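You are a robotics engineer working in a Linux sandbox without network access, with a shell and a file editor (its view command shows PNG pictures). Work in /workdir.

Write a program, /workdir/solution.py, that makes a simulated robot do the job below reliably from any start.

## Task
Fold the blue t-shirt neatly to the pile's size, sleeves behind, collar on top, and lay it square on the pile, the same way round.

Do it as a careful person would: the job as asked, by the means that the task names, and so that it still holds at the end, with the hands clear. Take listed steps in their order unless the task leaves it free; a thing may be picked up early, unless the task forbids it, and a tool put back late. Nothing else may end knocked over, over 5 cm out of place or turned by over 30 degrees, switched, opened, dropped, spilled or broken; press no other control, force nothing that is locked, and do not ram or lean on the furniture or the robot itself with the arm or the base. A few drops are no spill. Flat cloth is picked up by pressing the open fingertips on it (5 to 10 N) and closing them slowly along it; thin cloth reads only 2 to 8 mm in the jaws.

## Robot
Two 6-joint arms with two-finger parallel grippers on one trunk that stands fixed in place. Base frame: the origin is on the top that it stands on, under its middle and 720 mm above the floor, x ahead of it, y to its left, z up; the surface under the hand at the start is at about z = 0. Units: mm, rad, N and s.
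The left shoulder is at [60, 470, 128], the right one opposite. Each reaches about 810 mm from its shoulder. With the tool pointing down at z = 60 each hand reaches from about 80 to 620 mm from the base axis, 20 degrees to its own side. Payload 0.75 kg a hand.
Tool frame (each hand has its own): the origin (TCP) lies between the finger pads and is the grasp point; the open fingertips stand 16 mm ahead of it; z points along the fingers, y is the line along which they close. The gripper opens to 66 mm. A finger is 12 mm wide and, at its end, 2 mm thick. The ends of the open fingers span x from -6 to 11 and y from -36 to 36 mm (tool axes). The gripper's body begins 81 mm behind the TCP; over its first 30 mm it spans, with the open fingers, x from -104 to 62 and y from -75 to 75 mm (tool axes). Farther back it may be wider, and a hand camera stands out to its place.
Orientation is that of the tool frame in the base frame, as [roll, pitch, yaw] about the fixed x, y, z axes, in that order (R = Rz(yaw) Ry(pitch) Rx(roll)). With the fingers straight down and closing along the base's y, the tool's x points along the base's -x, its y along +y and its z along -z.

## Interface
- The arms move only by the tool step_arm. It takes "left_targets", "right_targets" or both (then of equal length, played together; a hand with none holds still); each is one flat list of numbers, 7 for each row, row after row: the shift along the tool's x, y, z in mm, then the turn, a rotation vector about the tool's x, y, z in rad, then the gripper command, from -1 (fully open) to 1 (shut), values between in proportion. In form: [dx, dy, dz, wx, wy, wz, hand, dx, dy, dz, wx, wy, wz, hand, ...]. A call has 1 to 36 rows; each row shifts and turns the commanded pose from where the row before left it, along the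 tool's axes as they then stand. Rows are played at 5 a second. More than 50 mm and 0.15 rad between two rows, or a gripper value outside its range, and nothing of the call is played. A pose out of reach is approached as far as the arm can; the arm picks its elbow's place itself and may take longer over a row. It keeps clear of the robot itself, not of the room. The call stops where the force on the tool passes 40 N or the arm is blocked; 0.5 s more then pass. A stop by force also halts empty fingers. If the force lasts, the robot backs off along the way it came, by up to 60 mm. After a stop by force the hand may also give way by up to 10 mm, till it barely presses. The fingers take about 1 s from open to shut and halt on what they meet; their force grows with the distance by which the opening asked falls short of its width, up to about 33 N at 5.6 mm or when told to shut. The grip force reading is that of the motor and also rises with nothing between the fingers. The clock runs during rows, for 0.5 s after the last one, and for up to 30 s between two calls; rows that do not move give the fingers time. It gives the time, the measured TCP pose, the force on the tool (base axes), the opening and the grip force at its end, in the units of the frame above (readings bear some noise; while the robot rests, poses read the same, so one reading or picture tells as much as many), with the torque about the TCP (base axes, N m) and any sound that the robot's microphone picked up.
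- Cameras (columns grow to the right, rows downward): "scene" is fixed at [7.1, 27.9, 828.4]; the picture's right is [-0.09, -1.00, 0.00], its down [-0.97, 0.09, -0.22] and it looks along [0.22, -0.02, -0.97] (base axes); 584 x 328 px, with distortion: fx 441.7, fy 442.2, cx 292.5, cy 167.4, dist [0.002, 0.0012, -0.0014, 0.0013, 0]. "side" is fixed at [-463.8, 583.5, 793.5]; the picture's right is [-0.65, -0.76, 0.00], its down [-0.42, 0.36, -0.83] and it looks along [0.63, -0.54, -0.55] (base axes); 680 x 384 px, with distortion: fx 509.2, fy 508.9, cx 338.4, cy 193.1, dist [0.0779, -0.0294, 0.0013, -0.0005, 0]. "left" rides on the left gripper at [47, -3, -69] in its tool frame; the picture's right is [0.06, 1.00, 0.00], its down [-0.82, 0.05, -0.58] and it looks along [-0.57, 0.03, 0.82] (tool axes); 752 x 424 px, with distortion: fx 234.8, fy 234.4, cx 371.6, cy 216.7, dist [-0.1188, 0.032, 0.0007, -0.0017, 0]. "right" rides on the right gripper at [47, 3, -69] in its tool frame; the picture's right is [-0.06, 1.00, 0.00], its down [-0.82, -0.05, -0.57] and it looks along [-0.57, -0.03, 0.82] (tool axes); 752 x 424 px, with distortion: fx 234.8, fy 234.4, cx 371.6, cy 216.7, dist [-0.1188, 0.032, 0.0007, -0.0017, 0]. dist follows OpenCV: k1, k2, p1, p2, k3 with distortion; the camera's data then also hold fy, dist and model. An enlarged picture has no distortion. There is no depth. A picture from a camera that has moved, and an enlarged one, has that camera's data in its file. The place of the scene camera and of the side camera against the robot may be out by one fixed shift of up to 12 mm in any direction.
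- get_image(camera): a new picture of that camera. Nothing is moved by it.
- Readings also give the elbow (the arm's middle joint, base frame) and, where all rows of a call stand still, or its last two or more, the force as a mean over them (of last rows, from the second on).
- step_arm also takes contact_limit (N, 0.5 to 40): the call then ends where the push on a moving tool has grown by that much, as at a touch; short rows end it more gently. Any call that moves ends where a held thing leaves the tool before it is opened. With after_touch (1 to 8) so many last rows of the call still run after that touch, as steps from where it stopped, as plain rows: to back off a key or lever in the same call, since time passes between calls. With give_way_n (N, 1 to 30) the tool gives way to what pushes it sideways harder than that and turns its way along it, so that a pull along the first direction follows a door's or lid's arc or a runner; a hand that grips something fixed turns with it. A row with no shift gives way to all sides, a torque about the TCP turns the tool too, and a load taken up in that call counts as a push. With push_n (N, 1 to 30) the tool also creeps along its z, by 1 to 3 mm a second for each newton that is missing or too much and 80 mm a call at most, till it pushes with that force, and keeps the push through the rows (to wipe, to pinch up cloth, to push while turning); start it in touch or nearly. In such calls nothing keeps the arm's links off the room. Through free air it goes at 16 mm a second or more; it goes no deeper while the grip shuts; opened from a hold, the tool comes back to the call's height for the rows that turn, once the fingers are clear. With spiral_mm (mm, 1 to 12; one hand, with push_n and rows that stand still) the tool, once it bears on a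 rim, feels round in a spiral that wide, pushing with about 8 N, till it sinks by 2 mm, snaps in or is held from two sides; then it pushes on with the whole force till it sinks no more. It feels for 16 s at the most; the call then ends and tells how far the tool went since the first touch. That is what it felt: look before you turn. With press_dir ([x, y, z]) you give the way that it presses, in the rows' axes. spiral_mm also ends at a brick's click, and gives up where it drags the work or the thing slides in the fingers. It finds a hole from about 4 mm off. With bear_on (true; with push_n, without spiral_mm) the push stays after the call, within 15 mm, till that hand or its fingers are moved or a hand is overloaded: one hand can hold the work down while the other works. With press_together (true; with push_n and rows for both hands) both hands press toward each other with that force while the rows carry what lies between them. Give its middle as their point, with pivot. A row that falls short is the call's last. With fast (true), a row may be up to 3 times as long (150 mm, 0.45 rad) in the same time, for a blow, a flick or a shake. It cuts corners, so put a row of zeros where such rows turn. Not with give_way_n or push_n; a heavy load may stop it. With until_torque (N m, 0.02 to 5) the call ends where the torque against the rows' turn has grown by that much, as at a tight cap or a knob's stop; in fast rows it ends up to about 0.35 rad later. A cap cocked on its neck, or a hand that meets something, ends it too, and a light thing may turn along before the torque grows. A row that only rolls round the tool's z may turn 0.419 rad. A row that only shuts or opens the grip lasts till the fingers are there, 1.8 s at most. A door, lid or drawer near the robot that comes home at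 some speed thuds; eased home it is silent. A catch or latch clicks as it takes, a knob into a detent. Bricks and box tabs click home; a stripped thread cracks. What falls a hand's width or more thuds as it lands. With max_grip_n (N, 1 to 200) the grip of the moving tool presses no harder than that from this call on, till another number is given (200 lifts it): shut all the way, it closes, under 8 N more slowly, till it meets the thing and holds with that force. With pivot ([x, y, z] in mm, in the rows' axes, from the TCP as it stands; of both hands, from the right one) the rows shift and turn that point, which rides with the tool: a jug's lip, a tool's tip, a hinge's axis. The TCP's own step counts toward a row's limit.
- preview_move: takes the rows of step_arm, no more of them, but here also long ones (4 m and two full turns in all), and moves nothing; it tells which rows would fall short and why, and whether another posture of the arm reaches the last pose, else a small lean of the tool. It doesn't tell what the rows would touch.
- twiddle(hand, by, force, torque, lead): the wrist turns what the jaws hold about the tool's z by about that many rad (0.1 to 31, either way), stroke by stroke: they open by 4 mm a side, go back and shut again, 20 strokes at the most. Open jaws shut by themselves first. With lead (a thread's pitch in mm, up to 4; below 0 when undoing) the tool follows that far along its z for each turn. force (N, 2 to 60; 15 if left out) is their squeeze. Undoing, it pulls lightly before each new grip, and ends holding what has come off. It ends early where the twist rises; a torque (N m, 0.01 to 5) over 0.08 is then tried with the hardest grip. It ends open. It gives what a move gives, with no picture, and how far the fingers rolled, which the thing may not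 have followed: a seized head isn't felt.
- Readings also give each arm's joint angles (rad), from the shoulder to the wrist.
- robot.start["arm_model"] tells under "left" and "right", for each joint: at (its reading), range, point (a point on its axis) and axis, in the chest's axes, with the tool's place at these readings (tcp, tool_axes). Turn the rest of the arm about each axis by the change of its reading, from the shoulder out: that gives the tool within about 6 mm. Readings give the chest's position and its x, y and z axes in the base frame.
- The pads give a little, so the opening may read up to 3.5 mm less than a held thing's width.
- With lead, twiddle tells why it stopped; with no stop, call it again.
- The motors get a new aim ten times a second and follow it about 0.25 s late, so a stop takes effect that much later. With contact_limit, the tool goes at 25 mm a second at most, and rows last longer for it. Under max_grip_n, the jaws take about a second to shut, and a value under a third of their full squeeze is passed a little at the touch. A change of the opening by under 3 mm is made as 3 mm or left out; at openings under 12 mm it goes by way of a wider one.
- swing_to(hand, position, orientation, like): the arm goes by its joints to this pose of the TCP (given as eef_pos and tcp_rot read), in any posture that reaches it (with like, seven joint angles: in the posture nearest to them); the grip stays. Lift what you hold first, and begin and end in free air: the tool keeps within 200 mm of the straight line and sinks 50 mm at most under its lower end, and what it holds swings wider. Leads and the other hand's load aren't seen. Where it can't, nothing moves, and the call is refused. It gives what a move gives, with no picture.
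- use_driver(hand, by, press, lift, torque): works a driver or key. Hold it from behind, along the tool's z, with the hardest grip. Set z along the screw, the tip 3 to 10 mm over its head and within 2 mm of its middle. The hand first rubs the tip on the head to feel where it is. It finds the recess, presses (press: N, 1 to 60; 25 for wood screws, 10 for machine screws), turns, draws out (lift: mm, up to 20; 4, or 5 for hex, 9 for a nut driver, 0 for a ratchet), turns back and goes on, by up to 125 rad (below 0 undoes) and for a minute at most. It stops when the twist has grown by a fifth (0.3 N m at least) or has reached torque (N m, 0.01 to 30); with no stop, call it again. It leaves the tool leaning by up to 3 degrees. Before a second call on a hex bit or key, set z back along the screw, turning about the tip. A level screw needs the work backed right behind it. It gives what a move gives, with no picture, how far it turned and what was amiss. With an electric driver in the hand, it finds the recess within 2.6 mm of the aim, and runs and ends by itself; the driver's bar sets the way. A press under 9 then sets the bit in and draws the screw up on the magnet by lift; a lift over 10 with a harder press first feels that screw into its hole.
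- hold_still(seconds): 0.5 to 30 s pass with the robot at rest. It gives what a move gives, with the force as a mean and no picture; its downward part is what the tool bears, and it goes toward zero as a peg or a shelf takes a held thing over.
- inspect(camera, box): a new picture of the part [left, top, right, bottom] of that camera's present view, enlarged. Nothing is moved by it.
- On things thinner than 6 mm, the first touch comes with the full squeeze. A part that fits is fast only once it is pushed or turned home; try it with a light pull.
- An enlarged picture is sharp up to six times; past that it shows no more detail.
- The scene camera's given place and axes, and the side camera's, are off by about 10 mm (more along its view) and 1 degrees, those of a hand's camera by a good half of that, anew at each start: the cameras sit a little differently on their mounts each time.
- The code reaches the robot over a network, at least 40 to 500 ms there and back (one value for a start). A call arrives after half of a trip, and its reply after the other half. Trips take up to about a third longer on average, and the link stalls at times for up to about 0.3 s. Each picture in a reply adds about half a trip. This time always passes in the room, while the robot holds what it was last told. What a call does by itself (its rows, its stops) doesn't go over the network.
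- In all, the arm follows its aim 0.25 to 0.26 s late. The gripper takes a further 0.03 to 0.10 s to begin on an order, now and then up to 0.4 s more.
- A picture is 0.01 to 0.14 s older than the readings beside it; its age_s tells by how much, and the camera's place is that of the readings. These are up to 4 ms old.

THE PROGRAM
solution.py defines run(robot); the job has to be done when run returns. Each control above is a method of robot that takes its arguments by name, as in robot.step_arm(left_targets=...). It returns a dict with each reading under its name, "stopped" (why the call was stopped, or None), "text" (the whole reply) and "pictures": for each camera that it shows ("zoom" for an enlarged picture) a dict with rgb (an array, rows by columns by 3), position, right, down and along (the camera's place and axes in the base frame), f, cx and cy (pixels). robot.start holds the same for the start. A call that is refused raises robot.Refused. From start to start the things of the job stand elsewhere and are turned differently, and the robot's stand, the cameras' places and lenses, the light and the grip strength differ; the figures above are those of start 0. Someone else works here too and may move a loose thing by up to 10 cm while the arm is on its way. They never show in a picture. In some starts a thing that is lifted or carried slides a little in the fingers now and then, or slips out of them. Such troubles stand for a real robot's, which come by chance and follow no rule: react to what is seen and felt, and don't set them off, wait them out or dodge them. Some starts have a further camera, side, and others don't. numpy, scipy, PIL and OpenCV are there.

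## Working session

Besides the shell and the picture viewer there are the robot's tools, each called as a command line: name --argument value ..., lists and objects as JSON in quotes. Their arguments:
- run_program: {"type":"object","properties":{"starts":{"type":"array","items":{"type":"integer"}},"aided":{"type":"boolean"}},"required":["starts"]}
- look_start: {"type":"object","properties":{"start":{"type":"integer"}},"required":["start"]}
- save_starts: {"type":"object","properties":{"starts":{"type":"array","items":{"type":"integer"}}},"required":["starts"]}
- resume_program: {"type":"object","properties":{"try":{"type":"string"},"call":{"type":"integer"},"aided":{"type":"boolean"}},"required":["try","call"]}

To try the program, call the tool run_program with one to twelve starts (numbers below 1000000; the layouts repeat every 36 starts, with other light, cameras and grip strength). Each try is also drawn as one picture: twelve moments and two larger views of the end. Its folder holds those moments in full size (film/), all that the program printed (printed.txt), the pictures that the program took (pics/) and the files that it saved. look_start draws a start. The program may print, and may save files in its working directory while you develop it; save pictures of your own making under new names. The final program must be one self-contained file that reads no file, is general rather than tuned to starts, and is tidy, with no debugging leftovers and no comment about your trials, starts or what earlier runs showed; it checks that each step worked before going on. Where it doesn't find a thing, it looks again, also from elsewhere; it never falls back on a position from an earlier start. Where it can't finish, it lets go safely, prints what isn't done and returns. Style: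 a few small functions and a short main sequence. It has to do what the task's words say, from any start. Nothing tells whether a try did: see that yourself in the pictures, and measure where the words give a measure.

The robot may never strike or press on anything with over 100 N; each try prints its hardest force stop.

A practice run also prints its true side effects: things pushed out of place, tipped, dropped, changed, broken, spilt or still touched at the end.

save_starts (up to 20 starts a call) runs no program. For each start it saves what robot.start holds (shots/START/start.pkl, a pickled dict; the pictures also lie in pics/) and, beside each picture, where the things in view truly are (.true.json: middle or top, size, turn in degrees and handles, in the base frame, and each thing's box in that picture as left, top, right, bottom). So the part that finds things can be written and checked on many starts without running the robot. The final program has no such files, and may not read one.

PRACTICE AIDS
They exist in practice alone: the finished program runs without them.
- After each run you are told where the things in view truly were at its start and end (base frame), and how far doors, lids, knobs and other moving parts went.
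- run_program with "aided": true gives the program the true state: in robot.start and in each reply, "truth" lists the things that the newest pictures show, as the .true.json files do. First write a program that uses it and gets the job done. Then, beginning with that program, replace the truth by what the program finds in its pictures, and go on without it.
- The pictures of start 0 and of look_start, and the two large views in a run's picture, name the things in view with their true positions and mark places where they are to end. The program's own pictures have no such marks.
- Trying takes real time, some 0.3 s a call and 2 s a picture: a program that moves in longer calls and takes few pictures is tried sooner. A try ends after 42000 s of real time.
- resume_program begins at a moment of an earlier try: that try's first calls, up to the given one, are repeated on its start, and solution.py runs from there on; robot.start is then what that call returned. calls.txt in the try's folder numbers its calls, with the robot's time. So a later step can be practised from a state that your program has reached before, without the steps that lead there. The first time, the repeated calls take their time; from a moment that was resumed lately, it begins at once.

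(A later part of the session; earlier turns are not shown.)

```bash
cd /workdir; ls dev; echo; cat dev/lib1.py
```

```text
dry.sh
e10.py
e11.py
e12.py
e2.py
e3.py
e4.py
e5.py
e6.py
e7.py
e8.py
e9.py
fake.py
first.py
geo.py
grips.py
kin.py
lay.py
ld.py
lib0.py
lib1.py
see.py
seg.py
sheet.py
show.py
t1.py
t2.py
t3.py
t4.py
t5.py
tops.py

import numpy as np, cv2, time, pickle, copy
_LOG=open('log.txt','w')
def print(*a):
    _LOG.write(' '.join(map(str,a))+'\n'); _LOG.flush()
from scipy.spatial.transform import Rotation as Rot
np.set_printoptions(suppress=True,precision=1)
HANDS=('N','F')
SH={'N':np.array([60.,470,128]),'F':np.array([60.,-470,128])}
def unit(a): return np.array([np.cos(a),np.sin(a)])
def ang(v): return np.arctan2(v[1],v[0])
def norm(v): return np.asarray(v,float)/np.linalg.norm(v)
def tilt(t): return Rot.from_rotvec([t[1],-t[0],0]).as_matrix()
def grip(w): return 1-w/33.
def feasible(h,p,R):
    w=np.asarray(p,float)-200*R[:,2]-SH[h]; d=np.linalg.norm(w); r=np.hypot(*w[:2])
    if d>596: return False
    q=np.arccos((d*d-306**2-300**2)/(2*306*300)); a=np.arctan2(r,w[2])-np.arctan2(300*np.sin(q),306+300*np.cos(q))+q
    f=np.array([*(w[:2]/r*np.sin(a)),np.cos(a)])
    return f@R[:,2]>np.cos(2.08)
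def pose(h,w):
    "w=[x,y,z,yaw,tx,ty,grip]"
    out=norm((w[:3]-SH[h])[:2]); Z=Rot.from_euler('z',w[3]).as_matrix()@np.diag([-1.,1,-1]); t=np.array(w[4:6])
    for k in np.arange(0,1.001,0.01):
        Q=tilt(t+(out*1.9-t)*k)@Z
        if feasible(h,w[:3],Q): return Q
    print('    UNREACHABLE',h,w); return Q
def near_yaw(h,p,yaw,period=2*np.pi):
    a=ang(np.asarray(p)[:2]-SH[h][:2]); return a+(yaw-a+period/2)%period-period/2
BODY=np.array([[x,y,z] for x in np.linspace(-104,62,6) for y in np.linspace(-75,75,5) for z in(-81,-111)]+[[x,y,z] for x in(47,85) for y in(-22,22) for z in(-55,-100)]+[[x,y,z] for x in(-30,30) for y in(-30,30) for z in(-160,-200,-230)]+[[0,y,z] for y in(-36,36) for z in(-40,16)])
_W={}
def warn(tag,poses):
    P={h:p+BODY@R.T for h,(p,R) in poses.items()}; d={'hands':np.linalg.norm(P['N'][:,None]-P['F'],axis=2).min()-30}
    for h,Q in P.items():
        x=np.interp(Q[:,2],[100,420],[0,-100]); d['pole'+h]=(np.hypot(Q[:,0]-x,Q[:,1])-np.where(Q[:,2]<105,48,22)).min()-20
        d['window'+h]=570-Q[:,0].max(); d['base'+h]=np.linalg.norm((Q-SH[h])[:,:2],axis=1).min()-70; d['table'+h]=Q[:-4,2].min()-15
    for k,v in d.items():
        if v<_W.get((tag,k),0): _W[tag,k]=v
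class Rig:
    def __init__(s,robot,m):
        s.robot=robot; s.m=m; s.M=np.array([1.,m,1]); s.name=dict(zip(HANDS,('left','right')[::m])); s.r=robot.start; s.log=[]; s.truth=robot.start.get('truth'); s.T0=time.time(); s.way={}; s.cmd={}
        s.dry=type(robot).__name__=='Fake'
        for h in HANDS:
            s.cmd[h]=[s.pos(h),s.rot(h)]; s.resync(h,-1. if s.width(h)>60 else 1. if s.get(h,'grip_force')>10 else grip(s.width(h)))
    def flip(s):
        s.m=-s.m; s.M=np.array([1.,s.m,1]); s.name=dict(zip(HANDS,('left','right')[::s.m])); Y=np.array([1.,-1,1]); o=dict(zip(HANDS,HANDS[::-1]))
        s.cmd={h:[s.cmd[o[h]][0]*Y,Y[:,None]*s.cmd[o[h]][1]*Y] for h in HANDS}; s.way={h:s.way[o[h]]*(1,-1,1,-1,1,-1,1) for h in HANDS}
    def resync(s,h,g):
        R=s.rot(h); t=R[:2,2]/max(1e-6,np.linalg.norm(R[:2,2]))*np.arccos(-R[2,2]); Z=tilt(t).T@R
        s.way[h]=np.array([*s.pos(h),near_yaw(h,s.pos(h),np.arctan2(-Z[0,1],Z[1,1])),*t,g])
    def get(s,h,k): return s.r[s.name[h]+'_'+k]
    def width(s,h): return s.get(h,'gripper_width')
    def pos(s,h): return np.array(s.get(h,'eef_pos'),float)*s.M
    def rot(s,h): return s.M[:,None]*Rot.from_euler('xyz',s.get(h,'tcp_rot')).as_matrix()*s.M
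    def shirt(s):
        t=[t for t in s.truth if 'blue' in t['name']][0]
        return dict(t,**{k:np.array(t[k])*s.M for k in('centre','corners','own_corners','neck')})
    def tell(s):
        t=s.shirt(); print('    TRUTH',t['own_corners'].round().tolist(),'neck',t['neck'],'open',t['lies_open'],'top',t['top_z'],{k:v for k,v in t.items() if k not in('name','centre','corners','own_corners','neck','lies_open','top_z','box')})
    def note(s,tag,r,t0,hands=()):
        if r.get('truth'): s.truth=r['truth']
        print('%s wall %.0f clock %s %s'%(tag,time.time()-t0,r.get('clock'),(r['stopped'] or '')[:90]))
        for h in hands:
            e=Rot.from_matrix(s.rot(h)@s.cmd[h][1].T).as_rotvec()
            print('    %s cmd %s off %s rot %s tilt %.0f F %s w %.1f gf %.0f'%(h,s.cmd[h][0].round(),s.pos(h)-s.cmd[h][0],np.degrees(e),np.degrees(np.arccos(np.clip(-s.rot(h)[2,2],-1,1))),s.get(h,'force'),s.width(h),s.get(h,'grip_force')))
    def go(s,tag,*legs,step=45,**opts):
        hs=[h for h in HANDS if any(h in g for g in legs)]; rows=[]; cur={h:list(s.cmd[h]) for h in hs}; big=3 if opts.get('fast') else 1
        for g in legs:
            goal={h:np.array([c if v is None else v for v,c in zip(list(g.get(h,[]))+[None]*7,s.way[h])],float) for h in hs}
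            n=max([g.get('n',1)]+[int(np.ceil(max(np.linalg.norm((goal[h]-s.way[h])[:3])/g.get('step',step),np.linalg.norm((goal[h]-s.way[h])[3:6])/0.13/big))) for h in hs])
            for i in range(1,n+1):
                to={h:s.way[h]+(goal[h]-s.way[h])*i/n for h in hs}; to={h:(w[:3],pose(h,w)) for h,w in to.items()}
                k=max(1,*[int(np.ceil(max(np.linalg.norm(to[h][0]-cur[h][0])/49.5,Rot.from_matrix(cur[h][1].T@to[h][1]).magnitude()/0.149)/big)) for h in hs])
                d={h:((to[h][0]-cur[h][0])/k,Rot.from_matrix(cur[h][1].T@to[h][1]).as_rotvec()/k) for h in hs}
                for _ in range(k):
                    row={}
                    for h in hs:
                        r=[*(cur[h][1].T@d[h][0]*s.M),*(d[h][1]*s.M*s.m),goal[h][6]]
                        cur[h]=[cur[h][0]+d[h][0],cur[h][1]@Rot.from_rotvec(d[h][1]).as_matrix()]; row[h]=(r,cur[h])
                    rows.append(row); warn(tag,{h:cur.get(h,s.cmd[h]) for h in HANDS})
            s.way.update(goal)
        for a in range(0,len(rows),36):
            t0=time.time(); part=rows[a:a+36]
            s.r=s.robot.step_arm(**{s.name[h]+'_targets':[float(x) for r in part for x in r[h][0]] for h in hs},**opts)
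            for h in hs: s.cmd[h]=part[-1][h][1]
            s.note(tag,s.r,t0,hs)
            extra=s.r['text'].split('chest axes')[1].split('\n')[1:]
            extra=[e for e in extra if 'so far' not in e]
            if extra: print('    TEXT',' '.join(extra)[:300])
            short=max(np.linalg.norm(s.pos(h)-s.cmd[h][0]) for h in hs)>35
            if short: print('    SHORT',s.r['text'].split('clock')[0][:400].replace('\n',' '))
            if s.r['stopped'] or short:
                for h in hs: s.cmd[h]=[s.pos(h),s.rot(h)]; s.resync(h,s.way[h][6])
                break
        s.log.append((tag,{k:v for k,v in s.r.items() if k not in('text','pictures')},copy.deepcopy(s.cmd),copy.deepcopy(s.way)))
        return s.r
    def pic(s,c,box=None):
        c=s.name.get(c,c); r=s.robot.get_image(camera=c) if box is None else s.robot.inspect(camera=c,box=[int(x) for x in box])
        if r.get('truth'): s.truth=r['truth']
        p=r['pictures'][c if box is None else 'zoom']
        s.log.append(('pic '+c,{k:v for k,v in p.items() if k!='rgb'},r.get('truth'),s.m))
        return p
    def look(s,cams=('scene','side')):
        for c in cams:
            if c!='side' or c in s.robot.start['pictures']: s.pic(c)
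        s.tell()
    def save(s): print('WARN',{k:int(v) for k,v in _W.items()}); pickle.dump(s.log,open('log.pkl','wb')); print('total wall %.0f'%(time.time()-s.T0), 'began',time.strftime('%H:%M:%S',time.gmtime(s.T0)))
    def park(s,hs=HANDS,z=280):
        s.go('park',{h:[None,None,max(150,s.way[h][2])] for h in hs},{h:[330,SH[h][1]*(1.15 if h=='N' else 0.8),z,0,0,0,-1] for h in hs})
    def pinch(s,G,z=14,**opts):
        "G: hand -> (xy, yaw, tilt vector, width)"
        s.go('over',{h:[None,None,max(130,s.way[h][2])] for h in G},{h:[*G[h][0][:2],130,near_yaw(h,G[h][0],G[h][1]),*G[h][2],grip(G[h][3])] for h in G})
        for h in G: s.pic(h)
        s.go('near',{h:[None,None,55] for h in G})
        for h in G: s.pic(h)
        s.go('down',{h:[None,None,z+20] for h in G},dict(step=10,**{h:[None,None,z] for h in G}))
        s.go('close',{h:[None]*6+[1] for h in G},max_grip_n=25,**opts)
    def drop(s,hs=HANDS,w=30,away=(0,0)):
        s.go('open',dict(n=3,**{h:[None,None,s.way[h][2]+1,None,None,None,grip(w)] for h in hs}),dict(step=25,**{h:[*(s.way[h][:2]+away),s.way[h][2]+45] for h in hs}),{h:[None,None,max(130,s.way[h][2]+45)] for h in hs})
def which(robot):
    c=np.array([t for t in robot.start['truth'] if 'blue' in t['name']][0]['centre'][:2]); return min(LAYOUT,key=lambda k:np.linalg.norm(c-LAYOUT[k]))
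BEHIND=[4,5,9,10,11,18,20,26,27,28,29,30,31,32,33]
LAYOUT={0: [229.0, 65.0], 1: [262.0, 71.0], 2: [245.0, 20.0], 3: [216.0, 14.0], 4: [202.0, -61.0], 5: [161.0, -160.0], 6: [249.0, 71.0], 7: [247.0, 34.0], 8: [259.0, 81.0], 9: [189.0, -71.0], 10: [193.0, -71.0], 11: [199.0, -123.0], 12: [253.0, 76.0], 13: [146.0, 108.0], 14: [200.0, 67.0], 15: [254.0, 67.0], 16: [158.0, 108.0], 17: [286.0, 87.0], 18: [160.0, -99.0], 19: [223.0, 117.0], 20: [230.0, -15.0], 21: [230.0, 61.0], 22: [285.0, 8.0], 23: [205.0, 48.0], 24: [260.0, 79.0], 25: [175.0, 124.0], 26: [175.0, -92.0], 27: [226.0, -88.0], 28: [178.0, -77.0], 29: [203.0, -7.0], 30: [230.0, -38.0], 31: [188.0, -22.0], 32: [210.0, -68.0], 33: [159.0, -124.0], 34: [190.0, 74.0], 35: [240.0, 9.0]}
PILE= {0: [280.0, -223.0, -78.0], 1: [222.0, -250.0, -65.0], 2: [219.0, -260.0, -80.0], 3: [188.0, -274.0, -100.0], 4: [163.0, 210.0, 91.0], 5: [140.0, 219.0, 62.0], 6: [192.0, -247.0, -81.0], 7: [250.0, -294.0, -67.0], 8: [224.0, -260.0, -60.0], 9: [170.0, 185.0, 89.0], 10: [231.0, 267.0, 85.0], 11: [127.0, 233.0, 117.0], 12: [144.0, -208.0, -112.0], 13: [201.0, -182.0, -57.0], 14: [169.0, -223.0, -71.0], 15: [186.0, -252.0, -91.0], 16: [221.0, -233.0, -109.0], 17: [220.0, -252.0, -56.0], 18: [213.0, 203.0, 118.0], 19: [188.0, -237.0, -117.0], 20: [230.0, 285.0, 103.0], 21: [244.0, -243.0, -115.0], 22: [179.0, -224.0, -77.0], 23: [72.0, -210.0, -106.0], 24: [144.0, -235.0, -92.0], 25: [175.0, -244.0, -56.0], 26: [235.0, 181.0, 83.0], 27: [260.0, 229.0, 103.0], 28: [273.0, 261.0, 65.0], 29: [243.0, 286.0, 114.0], 30: [220.0, 252.0, 63.0], 31: [154.0, 226.0, 94.0], 32: [153.0, 180.0, 81.0], 34: [197.0, -167.0, -76.0], 35: [228.0, -244.0, -60.0]}
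```

```bash
cd /workdir/dev; cat see.py; echo ------; cat e10.py
```

```text
def unit(a): return np.array([np.cos(a),np.sin(a)])
def turn(a): return np.array([unit(a),unit(a+np.pi/2)]).T
def project(cam,P):
    P=np.asarray(P,float)-cam['position']; z=np.maximum(P@cam['along'],1e-3); x,y=P@cam['right']/z,P@cam['down']/z
    k1,k2,p1,p2,_=cam.get('dist',[0]*5); r=np.minimum(x*x+y*y,9); g=1+k1*r+k2*r*r
    return np.stack([cam['f']*(x*g+2*p1*x*y+p2*(r+2*x*x))+cam['cx'],cam.get('fy',cam['f'])*(y*g+p1*(r+2*y*y)+2*p2*x*y)+cam['cy']],-1)
def colours(rgb):
    v=cv2.GaussianBlur(rgb.astype(np.float32),(0,0),0.8); L=np.log(v+12)
    c=np.dstack([L[...,2]-L[...,0],L[...,1]-L[...,0]])
    grey=(np.abs(c[...,0]+0.05)<0.22)&(np.abs(c[...,1]-c[...,0]*0.45)<0.07)&(v.min(2)>50)&(v.max(2)<240)
    if grey.any(): c=c-np.median(c[grey],axis=0)
    return c[...,0],c[...,1],v
def blue(rgb):
    b,g,v=colours(rgb)
    sure=(b>0.3)&(g>0.1)&(b>g); pale=(b>np.interp(v[...,2],[215,252],[0.3,0.1]))&(b>g-0.02)&(g>0.03)
    n,lab=cv2.connectedComponents((sure|pale).astype(np.uint8))
    return (np.bincount(lab[sure],minlength=n)>40)[lab]
def unhidden(cam,tool):
    "where the hand's own fingers leave the picture free; tool = (position, axes, opening)"
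    free=np.ones(cam['rgb'].shape[:2],np.uint8); p,R,w=tool
    for s in(-1,1):
        tip=project(cam,p+R@(0,s*w/2,16)); 
        cv2.fillPoly(free,[np.int32(tip+np.array([(-22*s,-42),(40*s,-30),(330*s,15),(450*s,15),(450*s,330),(0,330)]))],0)
    return free
STEP=2.
class Map:
    "a picture seen from above on a level plane: +1 where the thing is, -1 where it is not, 0 where the picture does not tell"
    def __init__(s,cam,mask,centre,reach,z,free=None,M=1):
        a=np.arange(-reach,reach+1,STEP); s.origin=np.asarray(centre,float)-reach
        X,Y=np.meshgrid(a+centre[0],a+centre[1]); s.uv=project(cam,np.dstack([X,Y,np.full_like(X,z)])*M).astype(np.float32)
        s.value=s.sample((mask*2.-1)*(1 if free is None else free))
    def sample(s,im): return cv2.remap(im.astype(np.float32),s.uv,None,cv2.INTER_LINEAR)
def stencil(outline,centre,size,band=22):
    "signed weights round an outline, within size of centre (own coordinates); returns image and its origin"
    r=int(max(size)/STEP)+12; im=np.zeros((2*r+1,2*r+1),np.uint8); cv2.fillPoly(im,[np.int32(((np.array(outline)-centre)/STEP+r)*16)],1,shift=4)
    d=(cv2.distanceTransform(im,cv2.DIST_L2,5)-cv2.distanceTransform(1-im,cv2.DIST_L2,5))*STEP
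    a=(np.arange(2*r+1)-r)*STEP; win=np.clip(3*(1-np.hypot(a/size[0],a[:,None]/size[1])),0,1)
    return (np.sign(d)*np.exp(-(d/band)**2)*win).astype(np.float32)
def fit(m,T,angles,flip=1):
    "best place and angle of stencil T's centre in map m, and the share of agreement"
    r=T.shape[0]//2; best=(-1,None,None)
    for a in angles:
        A=turn(a)@np.diag([1,flip]); W=cv2.warpAffine(T,np.c_[A,r-A@(r,r)],T.shape)
        S=cv2.matchTemplate(m.value,W,cv2.TM_CCORR)/np.abs(W).sum(); _,v,_,at=cv2.minMaxLoc(S)
        if v>best[0]: best=(v,m.origin+(np.array(at)+r)*STEP,a)
    return best
HALF=[(0,8),(30,6),(53,0),(140,43),(247,100),(199,180),(157,171),(157,422),(0,422)]
PATTERN=np.array(HALF+[(-u,v) for u,v in HALF[::-1]],float)
------
U=97
def perp(v): return np.array([-v[1],v[0]])
def cuffs(b,fx,Y,edge):
    t=b.shirt(); A,B=t['own_corners'][2:,:2]
    ex=norm(B-A); ey=perp(ex)*b.m
    b.go('pre',{h:[220,SH[h][1]*0.55,260,0,0,0] for h in HANDS})
    G=[(A+ex*8-ey*14,ang(ex),ex*0.3,50),(B+ex*6-ey*10,ang(-ex),-ex*0.3,44)]
    b.pinch(dict(zip('FN',G if A[1]<B[1] else G[::-1])))
    X=min(375,edge-60) if fx>0 else 160
    if Y<100: X=315
    def hold(x,half,z,lean): return {h:[x,Y+s*half,z,-s*np.pi/2,0,-s*lean] for h,s in (('N',1),('F',-1))}
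    b.go('lift1',dict(step=30,**{h:[None,None,100] for h in HANDS}),hold(270,160,280,0.5),hold(X-40*fx,210,400,0.6),dict(step=25,**hold(X-10*fx,228,360,0.5)),dict(step=15,**hold(X,228,320,0.4)))
    b.go('lay1',hold(X-90*fx,228,260,0.4),{'F':[max(135,X-225*fx),Y-228,140,None,0,0.4],'N':[max(190,X-225*fx),Y+228,140,None,0,-0.3]},{'N':[None,Y+210,70 if Y>100 else 110]})
    b.drop(['N']); b.go('look',{'N':[280,Y+170,300,-np.pi/2,0,0,-1]}); b.look(('scene','N'))
class Sheet:
    def __init__(s,O,ev,eu): s.O,s.ev,s.eu=np.array(O,float),np.array(ev),np.array(eu)
    def at(s,u,v): return s.O+s.eu*u+s.ev*v
    def uv(s,p): return np.array([s.eu,s.ev])@(p[:2]-s.O)
    def held(s,P,q,beta,alpha,shift=0,z0=12):
        n=unit(beta); D=np.dot(n,P)-q; p=np.array(P)+n*(D*(np.cos(alpha)-1)+shift)
        return [*s.at(*p),z0+D*np.sin(alpha)]
def view(b,h,centre,reach,z):
    c=b.pic(h); n=b.name[h]; tool=(np.array(b.r[n+'_eef_pos']),Rot.from_euler('xyz',b.r[n+'_tcp_rot']).as_matrix(),b.width(h))
    return Map(c,blue(c['rgb']),centre,reach,z,unhidden(c,tool),b.M)
def take(b,h,guess,av,flip,cen,size,tgt,inward,w,lean):
    "av: direction of v; flip +1 if v is u turned left"
    T=stencil(PATTERN,np.array(cen,float),size); a=av-flip*np.pi/2; p=np.array(guess,float); r=max(size)+24; A=turn(a)@np.diag([1,flip]); c=p+A@(np.array(cen)-tgt)
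    b.go('up',{h:[None,None,max(140,b.way[h][2])]})
    for z,reach,span in((150,75,36),(110,26,9),(62,12,0)):
        e=A[:,1]*inward; b.go('over',{h:[*(p+e*(z-62)*0.1),z,near_yaw(h,p,ang(e)),*(e*0.1),-1]})
        sc,q,a2=fit(view(b,h,c,r+reach,4),T,a+np.radians(np.arange(-span,span+1,3)),flip)
        if not b.dry: print('    fit %.2f moved'%sc,q-c,'turn %.0f'%np.degrees(a2-a)); c,a=q,a2
        A=turn(a)@np.diag([1,flip]); p=c+A@(np.array(tgt)-cen)
    print('    target',p,'off guess',p-guess)
    e=A[:,1]*inward
    for i in range(3):
        b.go('down',{h:[*(p+e*7*i),36,None,*(e*lean),grip(w)],'n':2},dict(step=10,**{h:[None,None,14-2*i]})); b.go('close',{h:[None]*6+[1]},max_grip_n=25)
        print('    cross %.0f'%np.degrees(np.arcsin(b.rot(h)[2,1])))
        if b.width(h)>1: return True
        b.go('again',{h:[None,None,40,None,None,None,grip(w)],'n':3})
def collar(b,fx,y0,kept):
    t=b.shirt(); H=t['own_corners'][:2,:2]; H=H[np.argsort(H[:,1])]
    if b.dry: H=np.array([[275+fx*40,-115],[275+fx*40,195]])
    u=norm(H[1]-H[0]); v=np.array([u[1],-u[0]])*fx
    if not take(b,'N',H[0]+u*(157-U)-v*15,ang(v),fx,(130,415),(85,60),(U,406),-1,40,0.25): return False
    yaw={'F':np.pi/2*(1+fx),'N':-np.pi/2}; X=lambda s:282+fx*s
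    mid={'F':[270-40*fx,y0-70,300,np.pi/2*(1+fx/2),0,0.2],'N':[270+40*fx,y0+170,400,-np.pi/2*(1+fx/2),0,-0.3]}
    b.go('lift2',dict(step=30,N=[None,None,100],F=[None,None,200]),mid,{'F':[X(-70),y0-90,430,yaw['F'],0,0],'N':[X(-70),y0+215,530,yaw['N'],0,0]},dict(step=25,F=[X(-160),y0-120,405],N=[X(-165),y0+198,480]))
    b.go('lay2',dict(F=[X(-130),y0-100,290],N=[X(-140),y0+216,365]),dict(F=[X(160),y0+105,70],N=[X(-20),y0+360,150]),step=35)
    b.drop(['F']); b.go('aside',{'F':[X(40),y0-20,170,np.pi/2,0,0,-1]}); b.look(('scene',))
    if not take(b,'F',(X(35),y0+30),np.pi/2,fx,(68,10),(75,50),(U,37),1,44,0.2): return False
    b.go('lift3',dict(step=30,F=[None,None,100],N=[None,None,200]),{'F':[280,y0-20,390,np.pi/2,0,0.2],'N':[280,y0+348,390,-np.pi/2,0,-0.2]})
    return True
def slay(b,S,kept,over,path):
    V={'F':37,'N':406}; yaw={'F':ang(S.ev),'N':ang(-S.ev)}; d={'F':0,'N':0}
    def hold(s,z,lean=0): return {h:[*S.at(s-U+d[h],V[h]),z,yaw[h],*(unit(yaw[h])*0.15-S.eu*lean)] for h in HANDS}
    b.go('top',hold(195,370),dict(n=3,F=[])); b.look(('side',))
    b.go('flap',hold(90,305),hold(-10,230),hold(-over,200),step=30); b.look(('scene','side','F','N'))
    C=b.shirt()['own_corners']; hem=min(C[:2],key=lambda c:c[2]); cuff=C[5-kept]
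    e={'N':S.uv(hem)[0]+U-(157-U),'F':S.uv(cuff)[0]+U-(247-U)}; print('    flap off',e,'v',S.uv(hem)[1]-422,S.uv(cuff)[1]-100)
    if not b.dry: d={h:np.clip(e[h],-40,40) for h in e}
    P=[[(0,190),(40,158),(115,85),(172,38)],[(0,190),(60,165),(135,105),(175,50)],[(10,180),(35,150),(110,70),(160,32)]][path]
    b.go('panel',*[hold(s,z,l) for (s,z),l in zip(P,(0,0.1,0.3,0.5))],dict(step=12,**hold(2*U-4,28,0.5)),step=25); b.look(('scene','F','N'))
    b.drop(away=S.eu*20); A,B=[S.at(U+d[h],V[h]) for h in 'FN']; ev=norm(B-A); eu=perp(ev)*np.sign(perp(ev)@S.eu)
    S=Sheet(A-eu*U-ev*V['F'],ev,eu)
    b.go('look',{'F':[*S.at(0,-20),330,ang(S.ev),0,0,-1],'N':[*(S.at(0,420)+(60,0)),330,ang(-S.ev),0,0,-1]}); b.look(('F','N')); b.park(); b.look(('scene',))
    t=b.shirt(); print('    strip',[S.uv(c).round().tolist() for c in (*t['own_corners'],t['neck'])])
    return S
def pair(c,a,half,z,lean,roll=0):
    "hands on either side of c across the direction a, N to its left; lean = (N, F)"
    w=perp(a)
    return {h:[*(c+w*s*half),z,near_yaw(h,c,ang(-w*s)),*(-w*s*l+a*roll)] for h,s,l in(('N',1,lean[0]),('F',-1,lean[1]))}
def ending(b,S,k,w,path,roll):
    x,y,a=PILE[k]; pc=np.array([x,y*b.m]); e=unit(np.radians(a+90))*(1,b.m); sg=np.sign(e[0]); half=72; Z=42; v0=236
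    c=S.at(0,v0); a0=-S.ev*sg; a1=e*sg; l0=(0.55,0.55) if perp(a0)[0]>0 else (0.62,0.4); l1=(0.8,0.25)
    G=pair(c,a0,half,0,l0); b.pinch({h:(G[h][:2],G[h][3],G[h][4:6],w) for h in HANDS},z=13)
    print('    cross',[round(np.degrees(np.arcsin(b.rot(h)[2,1]))) for h in HANDS])
    if max(map(b.width,HANDS))<1: return
    turn=(ang(a1)-ang(a0)+np.pi)%(2*np.pi)-np.pi
    at=lambda s,z,r=0:pair(pc+e*s,a1,half,Z+z,l1,r*sg)
    s0=165 if sg>0 else 140; cs=pc+e*s0; c1=c-S.ev*(110 if S.ev[1]>0 else 0); H=v0+Z+25
    b.go('lift',dict(step=25,**pair(c+(c1-c)*0.1,a0,half,90,l0)),pair(c1,a0,half,H-30,l0),step=30); b.look(('side',))
    b.go('carry',*[pair(c1+(cs-c1)*f,unit(ang(a0)+turn*f),half,H,np.array(l0)*(1-f)+np.array(l1)*f) for f in(0.25,0.5,0.75,1)],dict(n=4,**at(s0,v0-[22,-5][path])),step=30); b.look(('side','scene','F','N'))
    P=[[(74,195),(-40,95)],[(40,185),(-45,110)]][path]
    b.go('lay',at(*P[0]),at(*P[1],roll*0.6),dict(step=15,**at(-108,36,roll)),step=25); b.look(('scene',))
    b.drop(w=30,away=-e*15); b.park(['N']); b.go('look',{'F':[*(pc+(60,-90)),330,np.pi/2,0,0,-1]}); b.look(('F',)); b.park(['F']); b.look()
    t=b.shirt(); print('    final',[(np.array([e,perp(e)])@(c[:2]-pc)).round().tolist() for c in (*t['own_corners'],t['neck'])])
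EDGE={4:455,5:415,9:445,10:415,11:400,18:410,20:450,26:435,27:440,28:440,29:430,30:430,31:440,32:440,33:395}
def corners(k,m):
    x,y,a=PILE[k]; e=unit(np.radians(a+90)); return np.array([(np.array([x,y])+e*i*120+perp(e)*j*100)*(1,m) for i in(-1,1) for j in(-1,1)])
def run(robot):
    k=which(robot); m=-1 if k in BEHIND else 1; fx=-m; edge=EDGE.get(k,540)
    i=[0,2,3,8,7,17,4,9,20,26,10,31].index(k); K1=i in(6,8,9,10,11)
    b=Rig(robot,-m if K1 else m); kept=3 if K1 else 2; C=corners(k,m)
    print('K1',K1,'i',i)
    cuffs(b,fx,65 if K1 else 130,edge)
    if not collar(b,fx,-200 if K1 else 0,kept): return b.save()
    if fx<0:
        ev=unit(np.radians(105)); O=np.array([360.,-100])
        while any(-12<(c-O)@ev and abs((c-O)@perp(ev))<115 for c in C) or O[1]<C[:,1].max()-5: O+=(0,5)
        S=Sheet(O,ev,perp(ev))
    elif K1: S=Sheet((min(edge-110,310),-(C[:,1].max()+15)-422),(0,1),(1,0))
    else: ev=unit(np.radians(80)); S=Sheet((min(edge-110,310)-60,C[:,1].max()+15),ev,-perp(ev))
    print('    strip at',S.O)
    S=slay(b,S,kept,(30,55)[i%2],i%3)
    if K1: b.flip(); Y=np.array([1,-1]); S=Sheet(S.O*Y,S.ev*Y,S.eu*Y)
    ending(b,S,k,(44,58)[i//3%2],i//2%2,0.35 if fx>0 or i%2 else 0)
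    b.save()
```

```bash
cd /workdir/dev; cat e11.py; echo ------; cat e12.py; echo -----; cat fake.py; cat dry.sh; cat ld.py geo.py show.py tops.py
```

```text
def perp(v): return np.array([-v[1],v[0]])
def view(b,h,centre,reach,z):
    c=b.pic(h); n=b.name[h]; tool=(np.array(b.r[n+'_eef_pos']),Rot.from_euler('xyz',b.r[n+'_tcp_rot']).as_matrix(),b.width(h))
    return Map(c,blue(c['rgb']),centre,reach,z,unhidden(c,tool),b.M)
def pair(c,a,half,z,lean,roll=0):
    w=perp(a)
    return {h:[*(c+w*s*half),z,near_yaw(h,c,ang(-w*s)),*(-w*s*l+a*roll)] for h,s,l in(('N',1,lean[0]),('F',-1,lean[1]))}
def rim(b,h,p,out):
    m=view(b,h,p,90,4); s=np.arange(-40,71,2.); Q=(p+s[:,None,None]*out+np.arange(-20,21,4.)[:,None]*perp(out)-m.origin)/STEP
    v=cv2.remap(m.value,Q.astype(np.float32),None,cv2.INTER_LINEAR).mean(1); return s[np.argmax(np.cumsum(v))]
def state(b,tag,cams=('N',)):
    for c in cams: b.pic(c)
    t=b.shirt(); A,B=b.pos('N'),b.pos('F'); c=(A+B)/2; w=norm((A-B)*(1,1,0)); R=np.array([w,np.cross(w,[0,0,1]),[0,0,1]])
    print('STATE',tag,'half %.0f dz %.0f w %.1f %.1f'%(np.linalg.norm(A-B)/2,A[2]-B[2],b.width('N'),b.width('F')),*[(R@(np.array(p)-c)).round() for p in(*t['own_corners'],t['neck'])])
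def run(robot):
    b=Rig(robot,1); b.pic('scene'); t=b.shirt(); inset=30; l0=0.55; v0=228
    neck=t['neck'][:2]; hem=t['own_corners'][:2,:2].mean(0)
    if b.dry: neck,hem=np.array([372.,-92]),np.array([263.,315])
    ev=unit(np.radians(106)); c=neck+ev*v0+perp(ev)*-10; a0=-ev; w=perp(a0)
    b.go('over',pair(c,a0,80,200,(0.55,0.55)),pair(c,a0,80,75,(0.55,0.55))); G={}
    for h,s in(('N',1),('F',-1)):
        p=c+w*s*80; r=0 if b.dry else rim(b,h,p,w*s); G[h]=p+w*s*(r-inset); print('rim',h,r)
    c=(G['N']+G['F'])/2; half=max(60,np.linalg.norm(G['N']-G['F'])/2); L=np.array([l0,l0]); print('half',half)
    b.go('down',{h:v+[grip(44)] for h,v in pair(c,a0,half,40,L).items()},dict(step=10,**pair(c,a0,half,13,L)))
    for h in HANDS: b.pic(h)
    b.go('close',{h:[None]*6+[1] for h in HANDS},max_grip_n=25)
    c1=c-ev*110; H=275
    b.go('lift',dict(step=25,**pair(c+(c1-c)*0.1,a0,half,90,L)),pair(c1,a0,half,H,L),step=30); state(b,'lift',('side','N','F'))
    a1=np.array([1.,0]); turn=ang(a1)-ang(a0); cs=np.array([450.,45])
    b.go('carry',*[pair(c1+(cs-c1)*f,unit(ang(a0)+turn*f),half,H,L) for f in(0.25,0.5,0.75,1)],dict(n=4,N=[]),step=30); state(b,'carry',('side','scene','N','F'))
    for dl,dh in((0.2,0),(0.4,0),(0.4,-10),(0.2,0)):
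        b.go('lean',dict(n=2,**pair(cs,a1,half+dh,H,L+dl)),dict(n=3,N=[])); state(b,'lean %s %s'%(dl,dh),('side','N','F'))
    L=L+0.2; at=lambda s,z:pair(cs-a1*s,a1,half,z,L)
    b.go('lay',at(20,230),at(70,185),at(180,90),at(215,45),step=25); state(b,'lay',('scene',))
    b.go('drag',at(290,45),step=25); state(b,'drag',('scene',))
    b.drop(); b.park(); b.look(); b.save()
------
def probe(b,h,ws):
    p,R=b.cmd[h]; rows=[]
    for w in ws:
        w=np.array(w,float); Q=tilt(w[4:6])@Rot.from_euler('z',w[3]).as_matrix()@np.diag([-1.,1,-1])
        rows+=[*(R.T@(w[:3]-p)),*Rot.from_matrix(R.T@Q).as_rotvec(),1]; p,R=w[:3],Q
    try: r=b.robot.preview_move(**{b.name[h]+'_targets':[float(x) for x in rows]}); return r['text']
    except b.robot.Refused as e: return 'REFUSED '+str(e)
def run(robot):
    b=Rig(robot,1); out=[]
    b.go('pre',{'N':[280,200,300,-np.pi/2,0,-0.5,1],'F':[400,-470,300,0,0,0,1]},{'N':[280,-100,260,-np.pi/2,0,-0.75,1]})
    for lean in(0.55,0.75,0.95):
        for roll in(0,0.25,0.5,0.75):
            for x in(-30,0,30,60,90,120):
                for y in(-110,-150,-190,-230,-270):
                    t=probe(b,'N',[[x+150,y,200,-np.pi/2,-roll,-lean],[x,y,70,-np.pi/2,-roll,-lean]]); out.append(('N',lean,roll,x,y,t))
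    b.go('pre',{'N':[330,470,300,0,0,0,1]},{'F':[300,-300,260,np.pi/2,0,0.5,1]})
    for lean in(0.25,0.55,0.75):
        for roll in(0,0.4):
            for x in(-40,0,40,80,120,160):
                for y in(-230,-270,-310,-350,-390):
                    t=probe(b,'F',[[x+150,y,200,np.pi/2,-roll,lean],[x,y,70,np.pi/2,-roll,lean]]); out.append(('F',lean,roll,x,y,t))
    pickle.dump(out,open('probe.pkl','wb')); b.save()
-----
"dry run of solution.py against a kinematic stand-in (syntax and reach only)"
import sys,pickle,json,glob,os,numpy as np
from scipy.spatial.transform import Rotation as Rot
class Fake:
    fake=True
    class Refused(Exception): pass
    def __init__(s,k):
        s.start=pickle.load(open(f'/workdir/shots/{k}/start.pkl','rb'))
        s.start['truth']=[t for f in glob.glob(f'/workdir/shots/{k}/pics/*scene.true.json') for t in json.load(open(f))['things']]
        s.r={k:v for k,v in s.start.items() if k!='pictures'}; s.r['stopped']=None; s.r['text']='chest axes'; s.r['clock']=0.
    def step_arm(s,**a):
        for h in('left','right'):
            rows=np.reshape(a.get(h+'_targets',[]),(-1,7)); p=np.array(s.r[h+'_eef_pos'],float); R=Rot.from_euler('xyz',s.r[h+'_tcp_rot'])
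            big=3 if a.get('fast') else 1; assert len(rows)<=36
            for r in rows:
                assert np.linalg.norm(r[:3])<=50*big and np.linalg.norm(r[3:6])<=0.15*big and abs(r[6])<=1,r
                p=p+R.apply(r[:3]); R=R*Rot.from_rotvec(r[3:6]); s.r[h+'_gripper_width']=max(3,33*(1-r[6])); s.r[h+'_grip_force']=25*(r[6]==1)
            s.r[h+'_eef_pos']=list(p); s.r[h+'_tcp_rot']=list(R.as_euler('xyz'))
            if len(rows): n=len(rows)
        s.r['clock']=round(s.r['clock']+n*0.2+0.5,1); return dict(s.r)
    def preview_move(s,**a): return dict(text='',stopped=None)
    def hold_still(s,seconds): return dict(s.r)
    def get_image(s,camera): return dict(s.r,pictures={camera:s.start['pictures'][camera]})
    def inspect(s,camera,box): return dict(s.r,pictures={'zoom':s.start['pictures'][camera]})
os.chdir('/tmp'); ns={}; exec(compile(open('/workdir/solution.py').read(),'solution.py','exec'),ns); ns['run'](Fake(int(sys.argv[1])))
for k in "$@"; do python3 fake.py $k; echo $k unreach $(grep -c UNREACH /tmp/log.txt) $(grep "strip at" /tmp/log.txt) $(grep cross /tmp/log.txt) $(grep clock /tmp/log.txt | tail -1 | cut -d' ' -f5) $(grep WARN /tmp/log.txt | sed 's/WARN//' | tr -d "'(){} " | tr ',' ' ' | awk '{for(i=1;i<NF;i+=2){split($(i+1),a,":"); if(a[2]+0<-18) printf "%s/%s ",$i,$(i+1)}}'); done
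import pickle,glob,cv2,numpy as np,json
from scipy.spatial.transform import Rotation as Rot
def pics(run,k):
    "yield (previous tag, name, cam with rgb, tool, truth, mirror)"
    d=glob.glob(f'/workdir/runs/{run}_start{k}')[0]; L=pickle.load(open(d+'/log.pkl','rb')); F=[f for f in sorted(glob.glob(d+'/pics/*.png')) if not f.split('/')[-1].startswith('000')]; i=0; out=[]; r=None; tag=''
    for e in L:
        if e[0].startswith('pic '):
            c={k:(np.array(v) if isinstance(v,list) else v) for k,v in e[1].items()}; c['file']=F[i]; i+=1; n=e[0][4:]
            tool=(np.array(r[n+'_eef_pos']),Rot.from_euler('xyz',r[n+'_tcp_rot']).as_matrix(),r[n+'_gripper_width']) if n in('left','right') and r else None
            out.append((tag,n,c,tool,e[2],e[3] if len(e)>3 else 1))
        else: tag,r=e[0],e[1]
    return out
def rgb(c): c['rgb']=cv2.imread(c['file'])[...,::-1].copy(); return c
import numpy as np, cv2, pickle, json
def project(cam,P):
    P=np.asarray(P,float)-np.asarray(cam['position'])
    x=P@np.asarray(cam['right']);y=P@np.asarray(cam['down']);z=P@np.asarray(cam['along'])
    z=np.maximum(z,1e-3)
    x=x/z;y=y/z
    d=cam.get('dist')
    if d is not None:
        k1,k2,p1,p2,k3=d; r=x*x+y*y; g=1+k1*r+k2*r*r+k3*r**3
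        x,y=x*g+2*p1*x*y+p2*(r+2*x*x),y*g+p1*(r+2*y*y)+2*p2*x*y
    return np.stack([cam['f']*x+cam['cx'],cam.get('fy',cam['f'])*y+cam['cy']],-1)
def topview(cam,x0=-300,x1=700,y0=-800,y1=800,s=2.5,z=0,rgb=None):
    xs=np.arange(x1,x0,-s);ys=np.arange(y1,y0,-s)
    X,Y=np.meshgrid(xs,ys,indexing='ij')
    uv=project(cam,np.stack([X,Y,np.full_like(X,z)],-1)).astype(np.float32)
    return cv2.remap(cam['rgb'] if rgb is None else rgb,uv[...,0],uv[...,1],cv2.INTER_LINEAR)
def load(s): return pickle.load(open(f'/workdir/shots/{s}/start.pkl','rb'))
import sys,glob,cv2
from sheet import sheet
# usage: show.py run starts cam idx cols scale
run,starts,cam,idx=sys.argv[1:5]; cols=int(sys.argv[5]) if len(sys.argv)>5 else 3; sc=float(sys.argv[6]) if len(sys.argv)>6 else 1
ds=sorted(glob.glob(f'/workdir/runs/{run}_*'),key=lambda d:int(''.join(c for c in d.split('start')[-1].split('_')[0] if c.isdigit()) or 0))
if starts!='all': ds=[d for d in ds if d.split('start')[-1].split('_')[0] in starts.split(',')]
ims=[];lab=[]
for d in ds:
    fs=[f for f in sorted(glob.glob(d+'/pics/*.png')) if any(c in f.split('/')[-1] for c in cam.split(','))] if not cam.startswith('@') else sorted(glob.glob(d+'/'+cam[1:]))
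    sel=fs if idx=='all' else [fs[int(i)] for i in idx.split(',') if -len(fs)<=int(i)<len(fs)]
    for f in sel: ims.append(cv2.imread(f)); lab.append(d.split('start')[-1]+' '+f.split('/')[-1][:-4])
sheet(ims,cols,'/workdir/view/a.png',lab,sc)
import sys,glob,cv2,json,numpy as np
from sheet import sheet
from geo import *
BEHIND=[4,5,9,10,11,18,20,26,27,28,29,30,31,32,33]
def lp(f):
    c=json.load(open(f[:-4]+'.json')); c['rgb']=cv2.imread(f); return c
if __name__=='__main__':
    run,starts,cam,idx=sys.argv[1:5]; cols=int(sys.argv[5]); x0,x1,y0,y1,s=map(float,sys.argv[6:11])
    ds=sorted(glob.glob(f'/workdir/runs/{run}_*'),key=lambda d:int(d.split('start')[-1].split('_')[0]))
    if starts!='all': ds=[d for k in starts.split(',') for d in ds if d.split('start')[-1].split('_')[0]==k]
    ims=[];lab=[]
    for d in ds:
        k=int(d.split('start')[-1].split('_')[0]); fs=[f for f in sorted(glob.glob(d+'/pics/*.png')) if any(c in f.split('/')[-1] for c in cam.split(','))]
        for f in [fs[int(i)] for i in idx.split(',') if -len(fs)<=int(i)<len(fs)]:
            ims.append(topview(lp(f),x0,x1,-y1,-y0,s)[:,::-1].copy() if k%36 in BEHIND else topview(lp(f),x0,x1,y0,y1,s)); lab.append(f'{k} '+f.split('/')[-1][:3])
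    sheet(ims,cols,'/workdir/view/a.png',lab)
```

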